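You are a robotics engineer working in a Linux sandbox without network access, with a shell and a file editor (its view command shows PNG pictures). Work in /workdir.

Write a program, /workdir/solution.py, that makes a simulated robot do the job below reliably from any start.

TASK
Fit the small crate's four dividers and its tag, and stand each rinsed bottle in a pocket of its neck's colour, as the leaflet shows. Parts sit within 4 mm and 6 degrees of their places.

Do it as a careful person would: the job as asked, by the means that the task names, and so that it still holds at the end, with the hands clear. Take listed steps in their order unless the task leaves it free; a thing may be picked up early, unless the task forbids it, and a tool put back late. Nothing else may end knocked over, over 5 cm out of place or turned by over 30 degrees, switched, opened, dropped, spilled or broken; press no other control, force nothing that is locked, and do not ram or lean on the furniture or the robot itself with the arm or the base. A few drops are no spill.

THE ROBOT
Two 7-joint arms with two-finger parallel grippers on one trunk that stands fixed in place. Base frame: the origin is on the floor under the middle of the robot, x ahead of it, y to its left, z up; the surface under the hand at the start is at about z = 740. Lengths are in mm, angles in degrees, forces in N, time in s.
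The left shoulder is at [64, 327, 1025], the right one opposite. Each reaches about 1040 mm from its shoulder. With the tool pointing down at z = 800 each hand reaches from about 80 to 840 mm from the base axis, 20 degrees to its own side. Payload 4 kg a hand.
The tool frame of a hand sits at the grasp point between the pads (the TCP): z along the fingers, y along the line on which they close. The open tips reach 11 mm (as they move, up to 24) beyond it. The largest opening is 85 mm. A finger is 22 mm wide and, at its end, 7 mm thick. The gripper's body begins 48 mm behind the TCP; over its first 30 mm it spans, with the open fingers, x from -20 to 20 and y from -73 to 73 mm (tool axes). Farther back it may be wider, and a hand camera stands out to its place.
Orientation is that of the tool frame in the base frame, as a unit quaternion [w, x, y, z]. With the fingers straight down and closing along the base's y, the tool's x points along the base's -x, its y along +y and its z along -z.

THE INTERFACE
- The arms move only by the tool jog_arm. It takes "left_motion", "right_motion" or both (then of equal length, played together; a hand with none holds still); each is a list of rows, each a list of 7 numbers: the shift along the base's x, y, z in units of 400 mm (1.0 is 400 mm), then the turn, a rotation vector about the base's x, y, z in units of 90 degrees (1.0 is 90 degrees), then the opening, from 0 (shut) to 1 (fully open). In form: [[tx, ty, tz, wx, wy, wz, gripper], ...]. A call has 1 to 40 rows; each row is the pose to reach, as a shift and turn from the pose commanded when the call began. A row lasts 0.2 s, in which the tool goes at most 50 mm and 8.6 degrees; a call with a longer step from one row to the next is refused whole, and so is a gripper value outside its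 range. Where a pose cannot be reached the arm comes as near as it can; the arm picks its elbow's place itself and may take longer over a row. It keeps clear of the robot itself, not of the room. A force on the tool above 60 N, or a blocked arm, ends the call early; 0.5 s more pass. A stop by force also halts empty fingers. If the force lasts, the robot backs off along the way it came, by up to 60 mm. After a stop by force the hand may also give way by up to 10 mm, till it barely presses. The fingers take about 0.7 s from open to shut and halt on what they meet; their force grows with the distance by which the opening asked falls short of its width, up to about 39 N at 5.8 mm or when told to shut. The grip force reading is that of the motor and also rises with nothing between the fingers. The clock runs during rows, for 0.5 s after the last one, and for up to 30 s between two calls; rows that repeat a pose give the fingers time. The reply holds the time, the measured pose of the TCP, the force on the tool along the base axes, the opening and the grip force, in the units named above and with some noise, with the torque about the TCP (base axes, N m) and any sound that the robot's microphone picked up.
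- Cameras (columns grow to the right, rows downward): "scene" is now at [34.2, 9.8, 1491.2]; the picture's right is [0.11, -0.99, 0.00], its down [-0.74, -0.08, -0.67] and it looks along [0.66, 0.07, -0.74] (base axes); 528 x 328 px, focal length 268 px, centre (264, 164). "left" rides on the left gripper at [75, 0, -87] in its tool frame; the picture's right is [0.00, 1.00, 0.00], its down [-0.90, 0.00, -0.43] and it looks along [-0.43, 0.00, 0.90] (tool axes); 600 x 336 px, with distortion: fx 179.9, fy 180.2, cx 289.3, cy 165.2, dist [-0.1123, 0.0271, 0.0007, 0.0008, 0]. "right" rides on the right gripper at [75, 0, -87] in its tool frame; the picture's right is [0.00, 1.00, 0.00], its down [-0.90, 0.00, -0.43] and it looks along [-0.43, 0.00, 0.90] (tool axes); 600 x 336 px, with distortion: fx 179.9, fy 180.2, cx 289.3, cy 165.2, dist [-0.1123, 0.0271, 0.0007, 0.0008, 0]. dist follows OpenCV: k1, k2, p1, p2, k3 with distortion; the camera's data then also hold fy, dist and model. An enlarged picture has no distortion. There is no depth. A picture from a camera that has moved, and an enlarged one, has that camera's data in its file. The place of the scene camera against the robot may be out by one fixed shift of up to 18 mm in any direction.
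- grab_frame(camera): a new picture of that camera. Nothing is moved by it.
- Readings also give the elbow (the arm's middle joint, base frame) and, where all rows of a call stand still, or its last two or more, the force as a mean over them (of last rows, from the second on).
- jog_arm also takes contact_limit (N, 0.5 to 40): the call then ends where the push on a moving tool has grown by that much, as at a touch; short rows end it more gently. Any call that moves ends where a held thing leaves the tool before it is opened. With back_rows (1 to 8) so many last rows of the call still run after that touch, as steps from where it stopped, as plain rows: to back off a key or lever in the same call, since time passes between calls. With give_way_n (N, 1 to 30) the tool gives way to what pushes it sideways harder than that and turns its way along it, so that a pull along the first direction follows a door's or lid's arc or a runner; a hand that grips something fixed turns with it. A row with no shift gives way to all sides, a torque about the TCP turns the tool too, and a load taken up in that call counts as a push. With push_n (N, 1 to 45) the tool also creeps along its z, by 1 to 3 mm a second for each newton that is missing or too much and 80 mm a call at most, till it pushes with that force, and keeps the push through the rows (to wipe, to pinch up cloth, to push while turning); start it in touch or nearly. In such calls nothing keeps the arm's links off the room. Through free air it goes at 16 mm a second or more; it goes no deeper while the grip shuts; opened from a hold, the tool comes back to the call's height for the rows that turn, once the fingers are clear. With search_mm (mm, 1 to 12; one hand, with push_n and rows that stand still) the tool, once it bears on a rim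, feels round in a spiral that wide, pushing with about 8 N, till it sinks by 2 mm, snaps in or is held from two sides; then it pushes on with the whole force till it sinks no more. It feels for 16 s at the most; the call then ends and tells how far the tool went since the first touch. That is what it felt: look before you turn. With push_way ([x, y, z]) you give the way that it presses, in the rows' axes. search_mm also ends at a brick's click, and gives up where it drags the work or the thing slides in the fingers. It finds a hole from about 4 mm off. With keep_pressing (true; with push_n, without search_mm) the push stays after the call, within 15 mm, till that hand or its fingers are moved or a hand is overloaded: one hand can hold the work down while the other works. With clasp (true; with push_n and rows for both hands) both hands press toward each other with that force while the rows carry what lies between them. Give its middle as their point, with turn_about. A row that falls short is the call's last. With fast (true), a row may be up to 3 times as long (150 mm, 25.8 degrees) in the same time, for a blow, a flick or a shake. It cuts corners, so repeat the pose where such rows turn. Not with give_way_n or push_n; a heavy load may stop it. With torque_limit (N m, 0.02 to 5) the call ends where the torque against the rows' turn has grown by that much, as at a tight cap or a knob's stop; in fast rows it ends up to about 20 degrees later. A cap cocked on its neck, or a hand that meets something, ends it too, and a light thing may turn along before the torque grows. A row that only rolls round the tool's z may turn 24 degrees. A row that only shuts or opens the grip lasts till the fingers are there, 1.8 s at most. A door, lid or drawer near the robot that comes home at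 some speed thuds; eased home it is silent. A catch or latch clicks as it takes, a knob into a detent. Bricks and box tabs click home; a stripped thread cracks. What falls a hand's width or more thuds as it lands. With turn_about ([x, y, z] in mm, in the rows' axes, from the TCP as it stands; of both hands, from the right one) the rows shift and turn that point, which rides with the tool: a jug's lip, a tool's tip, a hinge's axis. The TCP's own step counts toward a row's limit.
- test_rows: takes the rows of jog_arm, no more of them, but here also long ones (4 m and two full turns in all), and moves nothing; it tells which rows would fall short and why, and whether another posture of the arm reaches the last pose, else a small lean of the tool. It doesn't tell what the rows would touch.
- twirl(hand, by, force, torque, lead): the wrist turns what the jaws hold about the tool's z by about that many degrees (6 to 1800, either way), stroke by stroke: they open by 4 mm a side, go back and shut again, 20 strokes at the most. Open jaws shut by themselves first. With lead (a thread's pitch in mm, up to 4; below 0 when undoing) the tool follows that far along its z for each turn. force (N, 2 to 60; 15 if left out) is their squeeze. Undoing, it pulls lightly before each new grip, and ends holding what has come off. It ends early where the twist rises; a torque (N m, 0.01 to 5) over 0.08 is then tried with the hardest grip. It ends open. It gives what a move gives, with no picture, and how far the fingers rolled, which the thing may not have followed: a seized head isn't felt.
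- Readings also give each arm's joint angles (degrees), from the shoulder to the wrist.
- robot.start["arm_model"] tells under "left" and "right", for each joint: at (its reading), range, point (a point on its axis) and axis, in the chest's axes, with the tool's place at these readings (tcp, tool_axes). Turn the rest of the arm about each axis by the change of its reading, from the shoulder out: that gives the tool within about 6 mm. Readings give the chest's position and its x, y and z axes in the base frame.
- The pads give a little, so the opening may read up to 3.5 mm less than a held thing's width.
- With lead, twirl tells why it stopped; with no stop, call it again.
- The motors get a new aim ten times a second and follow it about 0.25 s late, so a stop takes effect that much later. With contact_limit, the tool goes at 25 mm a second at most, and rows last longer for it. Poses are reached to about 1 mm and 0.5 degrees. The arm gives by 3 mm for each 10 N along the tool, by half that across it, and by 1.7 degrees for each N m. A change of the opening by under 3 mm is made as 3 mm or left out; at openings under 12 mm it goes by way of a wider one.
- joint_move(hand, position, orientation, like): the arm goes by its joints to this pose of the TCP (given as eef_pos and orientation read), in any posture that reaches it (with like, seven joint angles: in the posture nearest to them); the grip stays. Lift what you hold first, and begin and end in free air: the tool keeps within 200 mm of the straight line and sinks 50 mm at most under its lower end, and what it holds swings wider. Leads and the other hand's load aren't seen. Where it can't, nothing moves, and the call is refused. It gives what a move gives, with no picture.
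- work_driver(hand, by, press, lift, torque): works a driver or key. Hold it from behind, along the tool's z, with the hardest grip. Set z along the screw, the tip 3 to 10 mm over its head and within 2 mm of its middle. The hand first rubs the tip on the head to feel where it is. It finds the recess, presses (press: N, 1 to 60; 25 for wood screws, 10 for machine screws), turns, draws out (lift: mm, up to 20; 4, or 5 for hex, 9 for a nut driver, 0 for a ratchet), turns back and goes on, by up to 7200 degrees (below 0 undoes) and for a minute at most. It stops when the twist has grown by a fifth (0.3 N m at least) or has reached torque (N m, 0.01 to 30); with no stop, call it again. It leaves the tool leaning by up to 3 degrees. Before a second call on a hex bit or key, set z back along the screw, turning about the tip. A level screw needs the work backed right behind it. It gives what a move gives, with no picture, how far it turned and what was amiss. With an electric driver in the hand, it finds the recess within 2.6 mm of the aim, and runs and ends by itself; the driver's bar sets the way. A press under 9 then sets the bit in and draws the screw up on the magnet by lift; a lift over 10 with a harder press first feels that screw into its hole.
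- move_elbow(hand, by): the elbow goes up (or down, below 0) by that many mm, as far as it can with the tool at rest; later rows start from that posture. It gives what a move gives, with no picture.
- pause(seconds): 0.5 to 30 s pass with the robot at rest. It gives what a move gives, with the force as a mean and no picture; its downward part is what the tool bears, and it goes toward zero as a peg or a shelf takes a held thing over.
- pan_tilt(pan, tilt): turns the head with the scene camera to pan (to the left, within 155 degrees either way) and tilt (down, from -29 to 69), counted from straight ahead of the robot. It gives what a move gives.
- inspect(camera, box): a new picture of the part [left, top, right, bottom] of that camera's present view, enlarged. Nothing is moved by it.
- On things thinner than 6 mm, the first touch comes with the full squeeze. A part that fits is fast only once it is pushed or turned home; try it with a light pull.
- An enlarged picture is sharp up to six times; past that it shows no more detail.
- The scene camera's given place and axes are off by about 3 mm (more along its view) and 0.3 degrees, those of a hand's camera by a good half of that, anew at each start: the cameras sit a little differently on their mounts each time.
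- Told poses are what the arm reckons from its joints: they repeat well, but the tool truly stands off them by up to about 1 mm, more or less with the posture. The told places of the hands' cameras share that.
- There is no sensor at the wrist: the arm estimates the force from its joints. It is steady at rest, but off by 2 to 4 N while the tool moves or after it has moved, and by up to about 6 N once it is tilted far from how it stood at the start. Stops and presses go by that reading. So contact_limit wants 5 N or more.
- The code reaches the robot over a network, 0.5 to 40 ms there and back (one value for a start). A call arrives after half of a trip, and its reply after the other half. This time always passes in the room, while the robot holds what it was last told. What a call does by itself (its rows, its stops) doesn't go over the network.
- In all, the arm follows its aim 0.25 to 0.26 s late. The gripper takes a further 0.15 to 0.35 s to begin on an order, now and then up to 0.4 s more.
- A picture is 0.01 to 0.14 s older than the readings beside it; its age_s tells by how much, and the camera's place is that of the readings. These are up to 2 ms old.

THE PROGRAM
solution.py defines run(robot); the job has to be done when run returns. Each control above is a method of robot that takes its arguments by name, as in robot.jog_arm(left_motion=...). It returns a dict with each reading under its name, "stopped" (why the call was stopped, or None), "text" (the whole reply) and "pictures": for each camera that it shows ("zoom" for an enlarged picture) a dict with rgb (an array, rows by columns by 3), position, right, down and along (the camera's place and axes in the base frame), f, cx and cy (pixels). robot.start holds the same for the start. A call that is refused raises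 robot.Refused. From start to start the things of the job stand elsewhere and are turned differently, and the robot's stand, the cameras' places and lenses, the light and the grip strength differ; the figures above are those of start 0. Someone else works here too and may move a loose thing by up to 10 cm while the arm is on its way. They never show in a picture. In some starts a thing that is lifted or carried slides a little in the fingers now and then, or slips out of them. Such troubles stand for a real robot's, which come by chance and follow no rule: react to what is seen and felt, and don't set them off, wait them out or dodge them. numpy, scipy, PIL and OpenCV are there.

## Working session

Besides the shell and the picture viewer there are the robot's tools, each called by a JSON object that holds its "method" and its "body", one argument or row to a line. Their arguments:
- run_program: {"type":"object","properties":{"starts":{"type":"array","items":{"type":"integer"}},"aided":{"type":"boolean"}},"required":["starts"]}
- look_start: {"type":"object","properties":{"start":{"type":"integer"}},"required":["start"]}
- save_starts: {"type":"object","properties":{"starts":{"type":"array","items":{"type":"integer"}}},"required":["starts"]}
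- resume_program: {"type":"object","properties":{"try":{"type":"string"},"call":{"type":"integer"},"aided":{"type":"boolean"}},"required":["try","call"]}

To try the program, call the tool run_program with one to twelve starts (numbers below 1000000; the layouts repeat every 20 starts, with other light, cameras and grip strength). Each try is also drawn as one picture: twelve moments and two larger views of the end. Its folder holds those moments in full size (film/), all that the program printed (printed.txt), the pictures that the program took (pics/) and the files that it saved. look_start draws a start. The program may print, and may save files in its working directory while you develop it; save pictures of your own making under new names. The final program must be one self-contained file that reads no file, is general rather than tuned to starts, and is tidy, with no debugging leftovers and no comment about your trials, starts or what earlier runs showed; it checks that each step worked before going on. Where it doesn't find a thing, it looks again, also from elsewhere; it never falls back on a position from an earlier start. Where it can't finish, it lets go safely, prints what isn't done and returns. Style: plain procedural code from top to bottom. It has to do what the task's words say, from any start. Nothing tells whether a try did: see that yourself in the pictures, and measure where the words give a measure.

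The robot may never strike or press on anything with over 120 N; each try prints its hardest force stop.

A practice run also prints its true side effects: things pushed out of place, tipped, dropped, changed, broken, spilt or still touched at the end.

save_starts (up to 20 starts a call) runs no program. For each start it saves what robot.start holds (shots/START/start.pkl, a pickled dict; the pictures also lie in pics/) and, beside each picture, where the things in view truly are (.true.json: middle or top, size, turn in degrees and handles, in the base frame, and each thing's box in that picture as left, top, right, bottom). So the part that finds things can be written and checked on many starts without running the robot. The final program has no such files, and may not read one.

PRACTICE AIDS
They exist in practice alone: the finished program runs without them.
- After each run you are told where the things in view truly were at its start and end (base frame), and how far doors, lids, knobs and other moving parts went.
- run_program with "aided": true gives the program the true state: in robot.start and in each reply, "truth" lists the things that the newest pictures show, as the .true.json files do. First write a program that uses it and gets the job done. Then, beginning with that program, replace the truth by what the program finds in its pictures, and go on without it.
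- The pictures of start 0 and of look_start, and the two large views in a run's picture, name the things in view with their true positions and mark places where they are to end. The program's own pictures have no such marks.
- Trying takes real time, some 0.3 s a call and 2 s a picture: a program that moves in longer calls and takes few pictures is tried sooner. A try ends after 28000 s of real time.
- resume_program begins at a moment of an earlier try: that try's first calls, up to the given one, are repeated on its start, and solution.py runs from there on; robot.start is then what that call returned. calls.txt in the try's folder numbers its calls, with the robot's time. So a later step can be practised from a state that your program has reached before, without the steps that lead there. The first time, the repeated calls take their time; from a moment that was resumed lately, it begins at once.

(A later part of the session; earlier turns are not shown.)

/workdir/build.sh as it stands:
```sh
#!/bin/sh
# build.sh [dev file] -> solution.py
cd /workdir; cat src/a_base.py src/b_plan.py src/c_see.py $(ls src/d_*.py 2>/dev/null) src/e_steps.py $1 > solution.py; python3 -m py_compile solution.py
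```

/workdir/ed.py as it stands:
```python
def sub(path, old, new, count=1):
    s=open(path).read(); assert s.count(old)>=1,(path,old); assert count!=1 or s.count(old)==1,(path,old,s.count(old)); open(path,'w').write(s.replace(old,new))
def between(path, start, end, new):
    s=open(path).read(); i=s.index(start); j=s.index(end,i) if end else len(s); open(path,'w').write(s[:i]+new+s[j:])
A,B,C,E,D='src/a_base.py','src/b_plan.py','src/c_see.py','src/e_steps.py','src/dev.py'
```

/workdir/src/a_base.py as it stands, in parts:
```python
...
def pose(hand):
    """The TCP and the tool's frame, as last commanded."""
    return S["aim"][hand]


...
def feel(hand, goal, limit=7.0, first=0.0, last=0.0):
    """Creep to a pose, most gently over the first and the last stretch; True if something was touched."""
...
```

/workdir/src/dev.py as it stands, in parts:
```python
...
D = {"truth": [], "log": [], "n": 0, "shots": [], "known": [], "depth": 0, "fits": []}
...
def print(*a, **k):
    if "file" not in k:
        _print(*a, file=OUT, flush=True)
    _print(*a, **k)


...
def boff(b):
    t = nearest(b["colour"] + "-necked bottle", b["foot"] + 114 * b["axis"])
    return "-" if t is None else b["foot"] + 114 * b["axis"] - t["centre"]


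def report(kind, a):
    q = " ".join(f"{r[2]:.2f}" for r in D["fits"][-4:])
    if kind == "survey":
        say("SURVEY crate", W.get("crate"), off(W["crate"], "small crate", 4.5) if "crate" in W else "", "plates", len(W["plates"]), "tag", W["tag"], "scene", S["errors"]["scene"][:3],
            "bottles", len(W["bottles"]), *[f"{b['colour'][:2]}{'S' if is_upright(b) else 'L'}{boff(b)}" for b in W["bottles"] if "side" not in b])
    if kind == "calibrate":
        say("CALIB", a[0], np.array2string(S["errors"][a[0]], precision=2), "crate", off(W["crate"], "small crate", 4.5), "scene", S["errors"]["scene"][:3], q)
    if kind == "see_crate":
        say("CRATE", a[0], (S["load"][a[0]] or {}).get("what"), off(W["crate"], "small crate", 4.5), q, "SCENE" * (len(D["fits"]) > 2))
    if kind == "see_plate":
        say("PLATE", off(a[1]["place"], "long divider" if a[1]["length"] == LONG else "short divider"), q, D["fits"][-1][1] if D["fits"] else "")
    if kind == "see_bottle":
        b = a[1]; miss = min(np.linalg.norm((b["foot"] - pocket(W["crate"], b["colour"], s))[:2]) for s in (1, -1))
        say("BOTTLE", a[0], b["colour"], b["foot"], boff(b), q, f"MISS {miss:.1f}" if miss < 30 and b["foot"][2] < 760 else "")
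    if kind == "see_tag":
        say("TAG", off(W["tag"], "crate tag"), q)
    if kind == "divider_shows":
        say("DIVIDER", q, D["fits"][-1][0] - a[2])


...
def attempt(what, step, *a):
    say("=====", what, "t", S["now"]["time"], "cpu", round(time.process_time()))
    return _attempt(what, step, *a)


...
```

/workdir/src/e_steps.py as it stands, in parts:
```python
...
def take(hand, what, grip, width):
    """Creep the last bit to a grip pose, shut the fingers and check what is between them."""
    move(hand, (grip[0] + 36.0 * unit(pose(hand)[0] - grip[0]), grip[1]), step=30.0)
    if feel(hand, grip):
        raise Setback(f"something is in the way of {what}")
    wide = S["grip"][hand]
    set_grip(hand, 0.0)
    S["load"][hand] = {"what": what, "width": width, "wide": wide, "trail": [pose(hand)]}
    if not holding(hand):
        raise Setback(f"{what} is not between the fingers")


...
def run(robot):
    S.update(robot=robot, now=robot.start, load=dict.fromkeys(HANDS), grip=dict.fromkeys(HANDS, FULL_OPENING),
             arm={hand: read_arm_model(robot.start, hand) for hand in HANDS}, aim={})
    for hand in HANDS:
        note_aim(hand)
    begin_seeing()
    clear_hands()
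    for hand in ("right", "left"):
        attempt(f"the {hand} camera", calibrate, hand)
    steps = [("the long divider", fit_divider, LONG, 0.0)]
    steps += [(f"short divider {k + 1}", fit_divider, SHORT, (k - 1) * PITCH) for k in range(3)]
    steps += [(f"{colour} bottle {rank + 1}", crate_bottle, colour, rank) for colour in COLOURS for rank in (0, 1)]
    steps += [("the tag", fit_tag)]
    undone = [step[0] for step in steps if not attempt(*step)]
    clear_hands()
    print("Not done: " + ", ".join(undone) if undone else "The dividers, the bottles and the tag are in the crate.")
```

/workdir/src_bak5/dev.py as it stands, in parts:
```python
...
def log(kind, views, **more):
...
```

View /workdir/runs/013_start125/film.png

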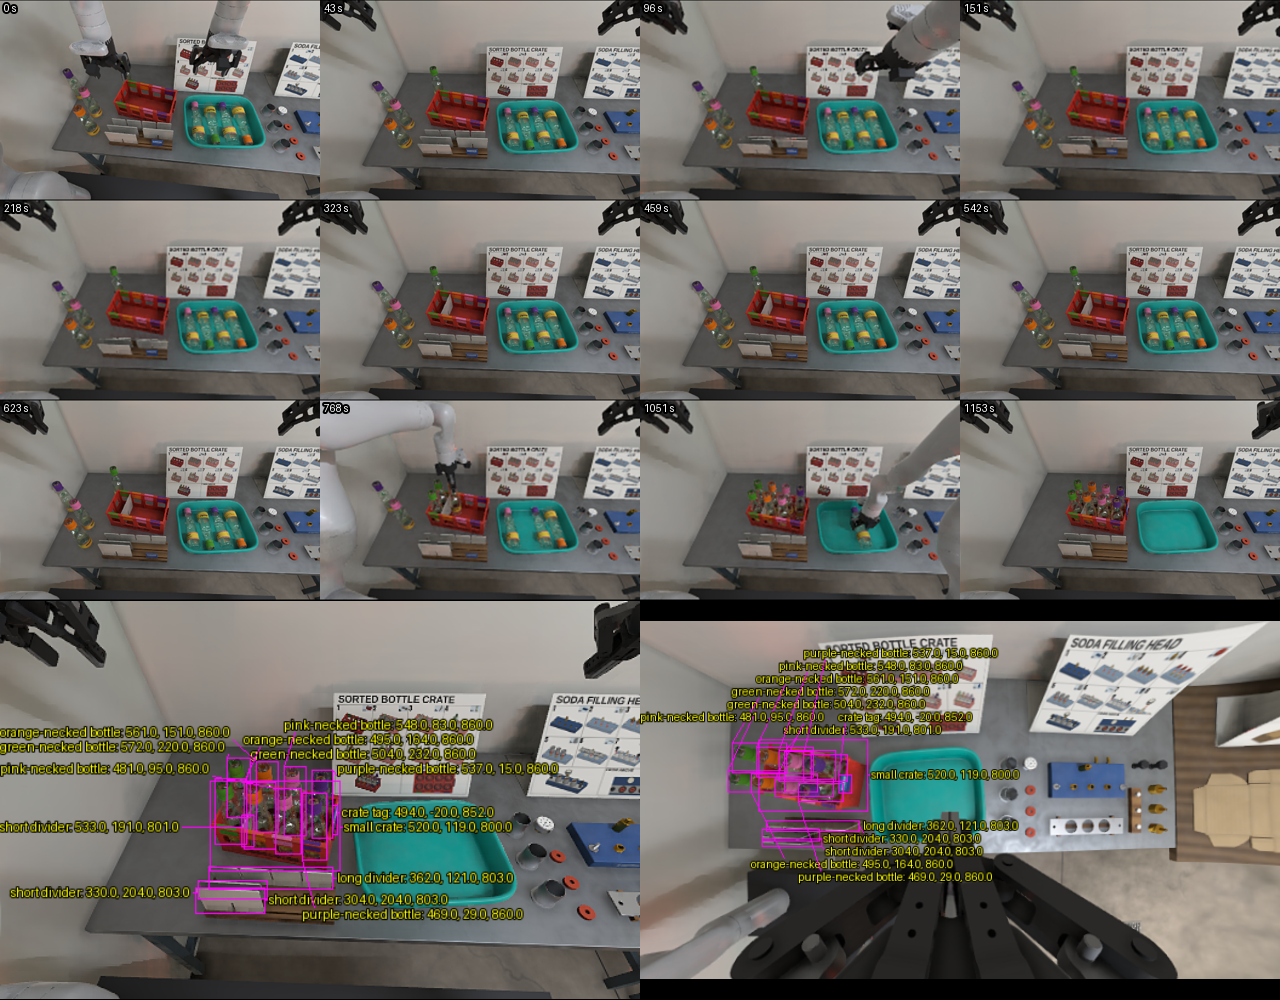

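```bash
cd /workdir && ls runs/013_start125/ runs/013_start125/pics | head -30; grep -E "^(NEW|HELD|INSIDE|Setback|=====)" runs/013_start125/log.txt | cut -c1-150 | head -70; grep -n -B8 -A3 "^Setback" runs/013_start122/log.txt | cut -c1-260
```

```text
runs/013_start125/:
calls.txt
film
film.png
log.pkl
log.txt
pics
printed.txt
solution.py

runs/013_start125/pics:
000_left.json
000_left.png
000_right.json
000_right.png
000_scene.json
000_scene.png
007_scene.json
007_scene.png
008_zoom.json
008_zoom.png
009_zoom.json
009_zoom.png
010_zoom.json
010_zoom.png
011_zoom.json
011_zoom.png
012_zoom.json
012_zoom.png
013_zoom.json
===== the right camera t 16.4 cpu 0
===== the left camera t 42.5 cpu 3
===== the long divider t 67.4 cpu 6
Setback with the long divider: stopped in row 6 (left hand): the held thing left the tool; the commanded pose is now the measured one
NEW long divider [360.0, 123.0, 813.0] -90.0 20  call 79
Setback with the long divider: the long divider is not in the rack
Setback with the long divider: the long divider is not in the rack
Setback with the long divider: the long divider is not in the rack
Setback with the long divider: the long divider is not in the rack
===== short divider 1 t 166.5 cpu 33
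Setback with short divider 1: something is in the way of a short divider
NEW short divider [338.0, 205.0, 803.0] -91.0 5  call 282
NEW short divider [336.0, 45.0, 803.0] -91.0 5  call 282
Setback with short divider 1: something is in the way of a short divider
NEW long divider [362.0, 121.0, 803.0] -92.0 5  call 384
NEW short divider [330.0, 204.0, 803.0] -92.0 5  call 384
HELD short divider [534.0, 191.0, 932.0] 170.0 0 [-0.7  0.4 48. ] call 384
NEW short divider [304.0, 205.0, 803.0] -92.0 5  call 384
NEW crate tag [294.0, 45.0, 785.0] -92.0 5  call 384
NEW divider rack [332.0, 124.0, 753.0] -92.0 0  call 384
INSIDE short divider [533.0, 191.0, 801.0] 170.0 0  call 395
===== short divider 2 t 301.4 cpu 54
Setback with short divider 2: something is in the way of a short divider
Setback with short divider 2: something is in the way of a short divider
Setback with short divider 2: something is in the way of a short divider
Setback with short divider 2: something is in the way of a short divider
Setback with short divider 2: the divider is not where it was
===== short divider 3 t 456.6 cpu 80
Setback with short divider 3: something is in the way of a short divider
Setback with short divider 3: something is in the way of a short divider
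Setback with short divider 3: something is in the way of a short divider
Setback with short divider 3: something is in the way of a short divider
Setback with short divider 3: something is in the way of a short divider
===== green bottle 1 t 620.9 cpu 109
HELD green-necked bottle [572.0, 220.0, 990.0] -86.0 1 [-26.4  -0.4 101.6] call 807
INSIDE green-necked bottle [572.0, 220.0, 860.0] -86.0 0  call 815
===== green bottle 2 t 657.5 cpu 112
NEW leaflet [774.0, -224.0, 873.0] -89.0 0  call 825
HELD green-necked bottle [379.0, -108.0, 963.0] 20.0 0 [13.  -0.3  2.2] call 835
HELD green-necked bottle [505.0, 231.0, 992.0] -13.0 0 [-25.9  -0.1  99.7] call 846
NEW marble [572.0, 220.0, 896.0] None None  call 846
INSIDE green-necked bottle [504.0, 232.0, 860.0] -13.0 0  call 854
===== orange bottle 1 t 728.2 cpu 113
NEW marble [450.0, 383.0, 890.0] None None  call 865
HELD orange-necked bottle [562.0, 150.0, 994.0] -90.0 1 [  0.5   0.  101. ] call 875
INSIDE orange-necked bottle [563.0, 150.0, 860.0] -90.0 0  call 883
===== orange bottle 2 t 779.9 cpu 115
NEW centring cup [464.0, -533.0, 768.0] -90.0 0  call 909
HELD orange-necked bottle [450.0, -106.0, 964.0] 137.0 0 [-14.  -0.   4.] call 920
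HELD orange-necked bottle [493.0, 163.0, 993.0] 167.0 1 [-24.7  -0.1  99. ] call 931
NEW marble [560.0, 151.0, 896.0] None None  call 932
INSIDE orange-necked bottle [495.0, 164.0, 860.0] 167.0 0  call 939
===== pink bottle 1 t 845.0 cpu 117
HELD pink-necked bottle [551.0, 82.0, 994.0] -78.0 1 [  1.4  -0.1 101. ] call 960
INSIDE pink-necked bottle [550.0, 81.0, 860.0] -78.0 0  call 968
===== pink bottle 2 t 897.7 cpu 118
HELD pink-necked bottle [379.0, -106.0, 962.0] -133.0 0 [12.   0.4  4.1] call 1005
HELD pink-necked bottle [480.0, 96.0, 992.0] 152.0 0 [-26.   -0.2  99.7] call 1016
NEW marble [548.0, 83.0, 896.0] None None  call 1017
INSIDE pink-necked bottle [481.0, 95.0, 860.0] 152.0 0  call 1024
===== purple bottle 1 t 966.0 cpu 121
HELD purple-necked bottle [538.0, 12.0, 994.0] -11.0 3 [-62.6  -0.2  79.3] call 1047
HELD marble [538.0, 13.0, 1030.0] None None [-40.2  -0.3  51.1] call 1047
INSIDE purple-necked bottle [539.0, 10.0, 860.0] -11.0 0  call 1057
===== purple bottle 2 t 1029.0 cpu 123
HELD purple-necked bottle [379.0, -107.0, 963.0] -160.0 0 [13.   0.1  3.2] call 1096
HELD purple-necked bottle [469.0, 27.0, 993.0] 119.0 0 [-25.4  -0.5  98.8] call 1107
INSIDE purple-necked bottle [469.0, 29.0, 860.0] 119.0 0  call 1115
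===== the tag t 1105.6 cpu 125
HELD crate tag [493.0, -30.0, 899.0] -10.0 4 [-2.2 -0.3 41.3] call 1138
244-CHOOSE right 72 -> 2 cost 15.2 prior 0.0 [-36.7  44.5 -75.6  70.9  48.7  97.5 148.3]
245-  #294 t=410.4 jog r p=[419.6, -328.0, 1301.2] F=[1.2, -1.5, -1.0] M=[0.31, 0.15, 0.09] o=68.0 q=[-2, -8, -1, 72, 0, 90, 0]  
246-  #295 t=418.5 joi r p=[554.8, -389.2, 1046.9] F=[2.0, 0.0, 1.2] M=[-0.07, 0.28, 0.07] o=68.0 q=[-36, 43, -73, 71, 47, 96, 149]  
247-  #296 t=420.0 jog r p=[555.0, -388.5, 919.7] F=[0.6, -0.8, 0.1] M=[0.03, 0.15, -0.08] o=68.0 q=[-38, 51, -69, 86, 54, 81, 141]  
248-BOTTLE right orange [ 671.1 -408.5  771.3] [-0.8 -0.2 -0.7] 0.44 0.38 0.26 0.44 
249-  #300 t=422.6 jog r p=[571.9, -395.1, 844.7] F=[0.2, 0.7, 1.4] M=[-0.2, 0.03, 0.09] o=68.0 q=[-36, 57, -64, 88, 59, 74, 138]  
250-  #301 t=423.9 jog r p=[571.5, -399.1, 810.5] F=[-0.1, -0.8, -0.9] M=[-0.04, -0.04, 0.2] o=68.0 q=[-36, 60, -62, 90, 63, 71, 136]  
251-  #302 t=426.2 jog r p=[570.9, -403.0, 777.6] F=[1.5, -2.3, 2.6] M=[0.1, 0.33, 0.18] o=68.0 q=[-35, 63, -60, 91, 65, 68, 135] lim stopped in row 2 (right hand): the force on the tool changed by as much as was asked; the 
252:Setback with orange bottle 2: something is in the way of the lying orange bottle
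253-  #303 t=432.2 joi l p=[419.8, 328.1, 1301.6] F=[0.7, 0.1, -0.5] M=[0.03, 0.28, -0.13] o=56.8 q=[1, -8, 1, 72, 0, 90, 0]  
254-  #304 t=434.4 jog r p=[571.4, -402.6, 1047.7] F=[1.1, -1.8, -1.8] M=[0.14, 0.14, -0.19] o=68.0 q=[-35, 45, -72, 67, 48, 98, 152]  
255-  #305 t=442.7 joi r p=[419.9, -328.8, 1301.3] F=[1.1, 1.4, 1.8] M=[-0.34, 0.44, -0.06] o=68.0 q=[-1, -8, -1, 72, 0, 90, 0]  
```

```bash
cd /workdir && export OMP_NUM_THREADS=1 && python3 - <<'E'
from ed import *
sub(E,'''    if feel(hand, grip):
''','''    if feel(hand, grip) and np.linalg.norm(pose(hand)[0] - grip[0]) > 4.0:
''')
sub(E,'''    undone = [step[0] for step in steps if not attempt(*step)]
''','''    undone = [step[0] for step in itertools.dropwhile(lambda step: attempt(*step), steps)]
''')
sub(D,'''boff(b), q, f"MISS''','''boff(b), f"{max([r[2] for r in D['fits']] + [0]):.2f}", f"MISS''')
E
cat > rs.sh <<'E'
#!/bin/sh
# summary of runs PREFIX
for d in runs/$1*; do echo "== $d $(tail -1 $d/printed.txt | cut -c1-60)"; grep -h -E "^(Setback|While|Traceback|NEW|     TEXT)" $d/log.txt | grep -v -E "NEW (marble|leaflet|centring|small tub|divider rack)" | cut -c1-190 | head -${2:-8}; done
E
cat > st.py <<'E'
"""statistics of the looks in runs PREFIX..."""
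import sys,glob,re,numpy as np,collections
np.set_printoptions(precision=2,suppress=True,linewidth=200)
R=collections.defaultdict(list); who=collections.defaultdict(list)
def vec(s): return [float(x) for x in s.split()]
for d in sorted(d for p in sys.argv[1:] for d in glob.glob(f'runs/{p}*')):
  for l in open(d+'/log.txt'):
    B=re.findall(r'\[([^\]]*)\]',l); rest=re.sub(r'\[[^\]]*\]','',l); Q=[float(x) for x in re.findall(r'\d\.\d\d\b',rest)]; k=None
    try:
        if l.startswith('PLATE'): k,row='plate',vec(B[0])+Q[-1:]
        if l.startswith('CRATE') and B: k,row='crate '+('scene' if 'SCENE' in l else 'empty' if 'None' in l else l.split()[4].strip('[')[:3]),vec(B[0])+[max(Q)]
        if l.startswith('BOTTLE') and len(B)>1: z=vec(B[0])[2]; k,row='bottle '+('lying' if 'right' in l else 'held' if z>800 else 'placed' if 'MISS' in l else 'stand'),vec(B[1])+Q[:1]
        if l.startswith('TAG'): k,row='tag',vec(B[0])+Q[-1:]
        if l.startswith('DIVIDER'): k,row='divider',vec(B[0])+Q[-1:]
        if l.startswith('CALIB'): k,row='calib',vec(B[1])+Q[-2:-1]
        if l.startswith('HELD') and 'divider' in l: k,row='held divider',vec(B[1])
        if l.startswith('HELD') and 'tag' in l: k,row='held tag',vec(B[1])
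    except Exception as e: pass
    if k: R[k].append(row); who[k].append(d.split('start')[1])
for k in sorted(R):
    a=np.array(R[k]); print(f'{k:14s}{len(a):4d} mean',a.mean(0),'sd',a.std(0),'min',a.min(0),'max',a.max(0),'lowest in',who[k][a[:,-1].argmin()])
E
./build.sh src/dev.py; python3 st.py 013_start122
```

```text
bottle held      4 mean [0.88 0.48 1.45 0.96] sd [0.36 0.47 0.11 0.05] min [ 0.4  -0.2   1.3   0.88] max [1.4 1.1 1.6 1. ] lowest in 122
bottle lying     5 mean [-0.06  0.3  -1.34  0.35] sd [0.72 0.37 0.55 0.11] min [-0.9  -0.2  -2.    0.21] max [ 0.9   0.8  -0.7   0.44] lowest in 122
bottle placed   11 mean [ 0.43 -0.25  0.2   0.5 ] sd [0.34 0.35 0.13 0.39] min [ 0.1  -0.7   0.    0.04] max [1.  0.4 0.4 1. ] lowest in 122
bottle stand     4 mean [0.33 0.62 0.08 0.89] sd [0.23 0.44 0.04 0.08] min [0.1  0.2  0.   0.81] max [0.6 1.2 0.1 1. ] lowest in 122
calib            2 mean [-0.3   0.3   0.25  0.88] sd [0.2  0.1  0.05 0.05] min [-0.5   0.2   0.2   0.83] max [-0.1   0.4   0.3   0.93] lowest in 122
crate bot        7 mean [0.46 0.9  0.44 0.57] sd [0.26 0.17 0.09 0.09] min [0.1 0.7 0.3 0.4] max [1.  1.2 0.6 0.7] lowest in 122
crate div        4 mean [0.12 0.2  0.2  0.81] sd [0.23 0.16 0.   0.06] min [-0.1   0.    0.2   0.72] max [0.5  0.4  0.2  0.86] lowest in 122
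crate empty     15 mean [0.27 0.75 0.4  0.67] sd [0.36 0.36 0.13 0.16] min [-0.2  -0.1   0.2   0.29] max [1.   1.1  0.6  0.88] lowest in 122
crate scene      2 mean [0.25 1.05 0.3  0.59] sd [0.05 0.05 0.   0.02] min [0.2  1.   0.3  0.57] max [0.3  1.1  0.3  0.61] lowest in 122
divider          4 mean [0.07 0.08 0.   0.93] sd [0.13 0.19 0.12 0.04] min [-0.   -0.1  -0.1   0.86] max [0.3  0.4  0.2  0.95] lowest in 122
held divider     4 mean [ 0.15  0.45 47.25] sd [0.84 0.18 0.43] min [-0.4  0.2 47. ] max [ 1.6  0.7 48. ] lowest in 122
held tag         1 mean [ 2.8  0.5 34. ] sd [0. 0. 0.] min [ 2.8  0.5 34. ] max [ 2.8  0.5 34. ] lowest in 122
plate            4 mean [ 0.57 -0.2  -0.22  0.54] sd [0.43 0.25 0.04 0.03] min [ 0.2  -0.5  -0.3   0.49] max [ 1.3   0.2  -0.2   0.58] lowest in 122
tag              1 mean [-1.1  0.2 -0.5  1. ] sd [0. 0. 0. 0.] min [-1.1  0.2 -0.5  1. ] max [-1.1  0.2 -0.5  1. ] lowest in 122
```

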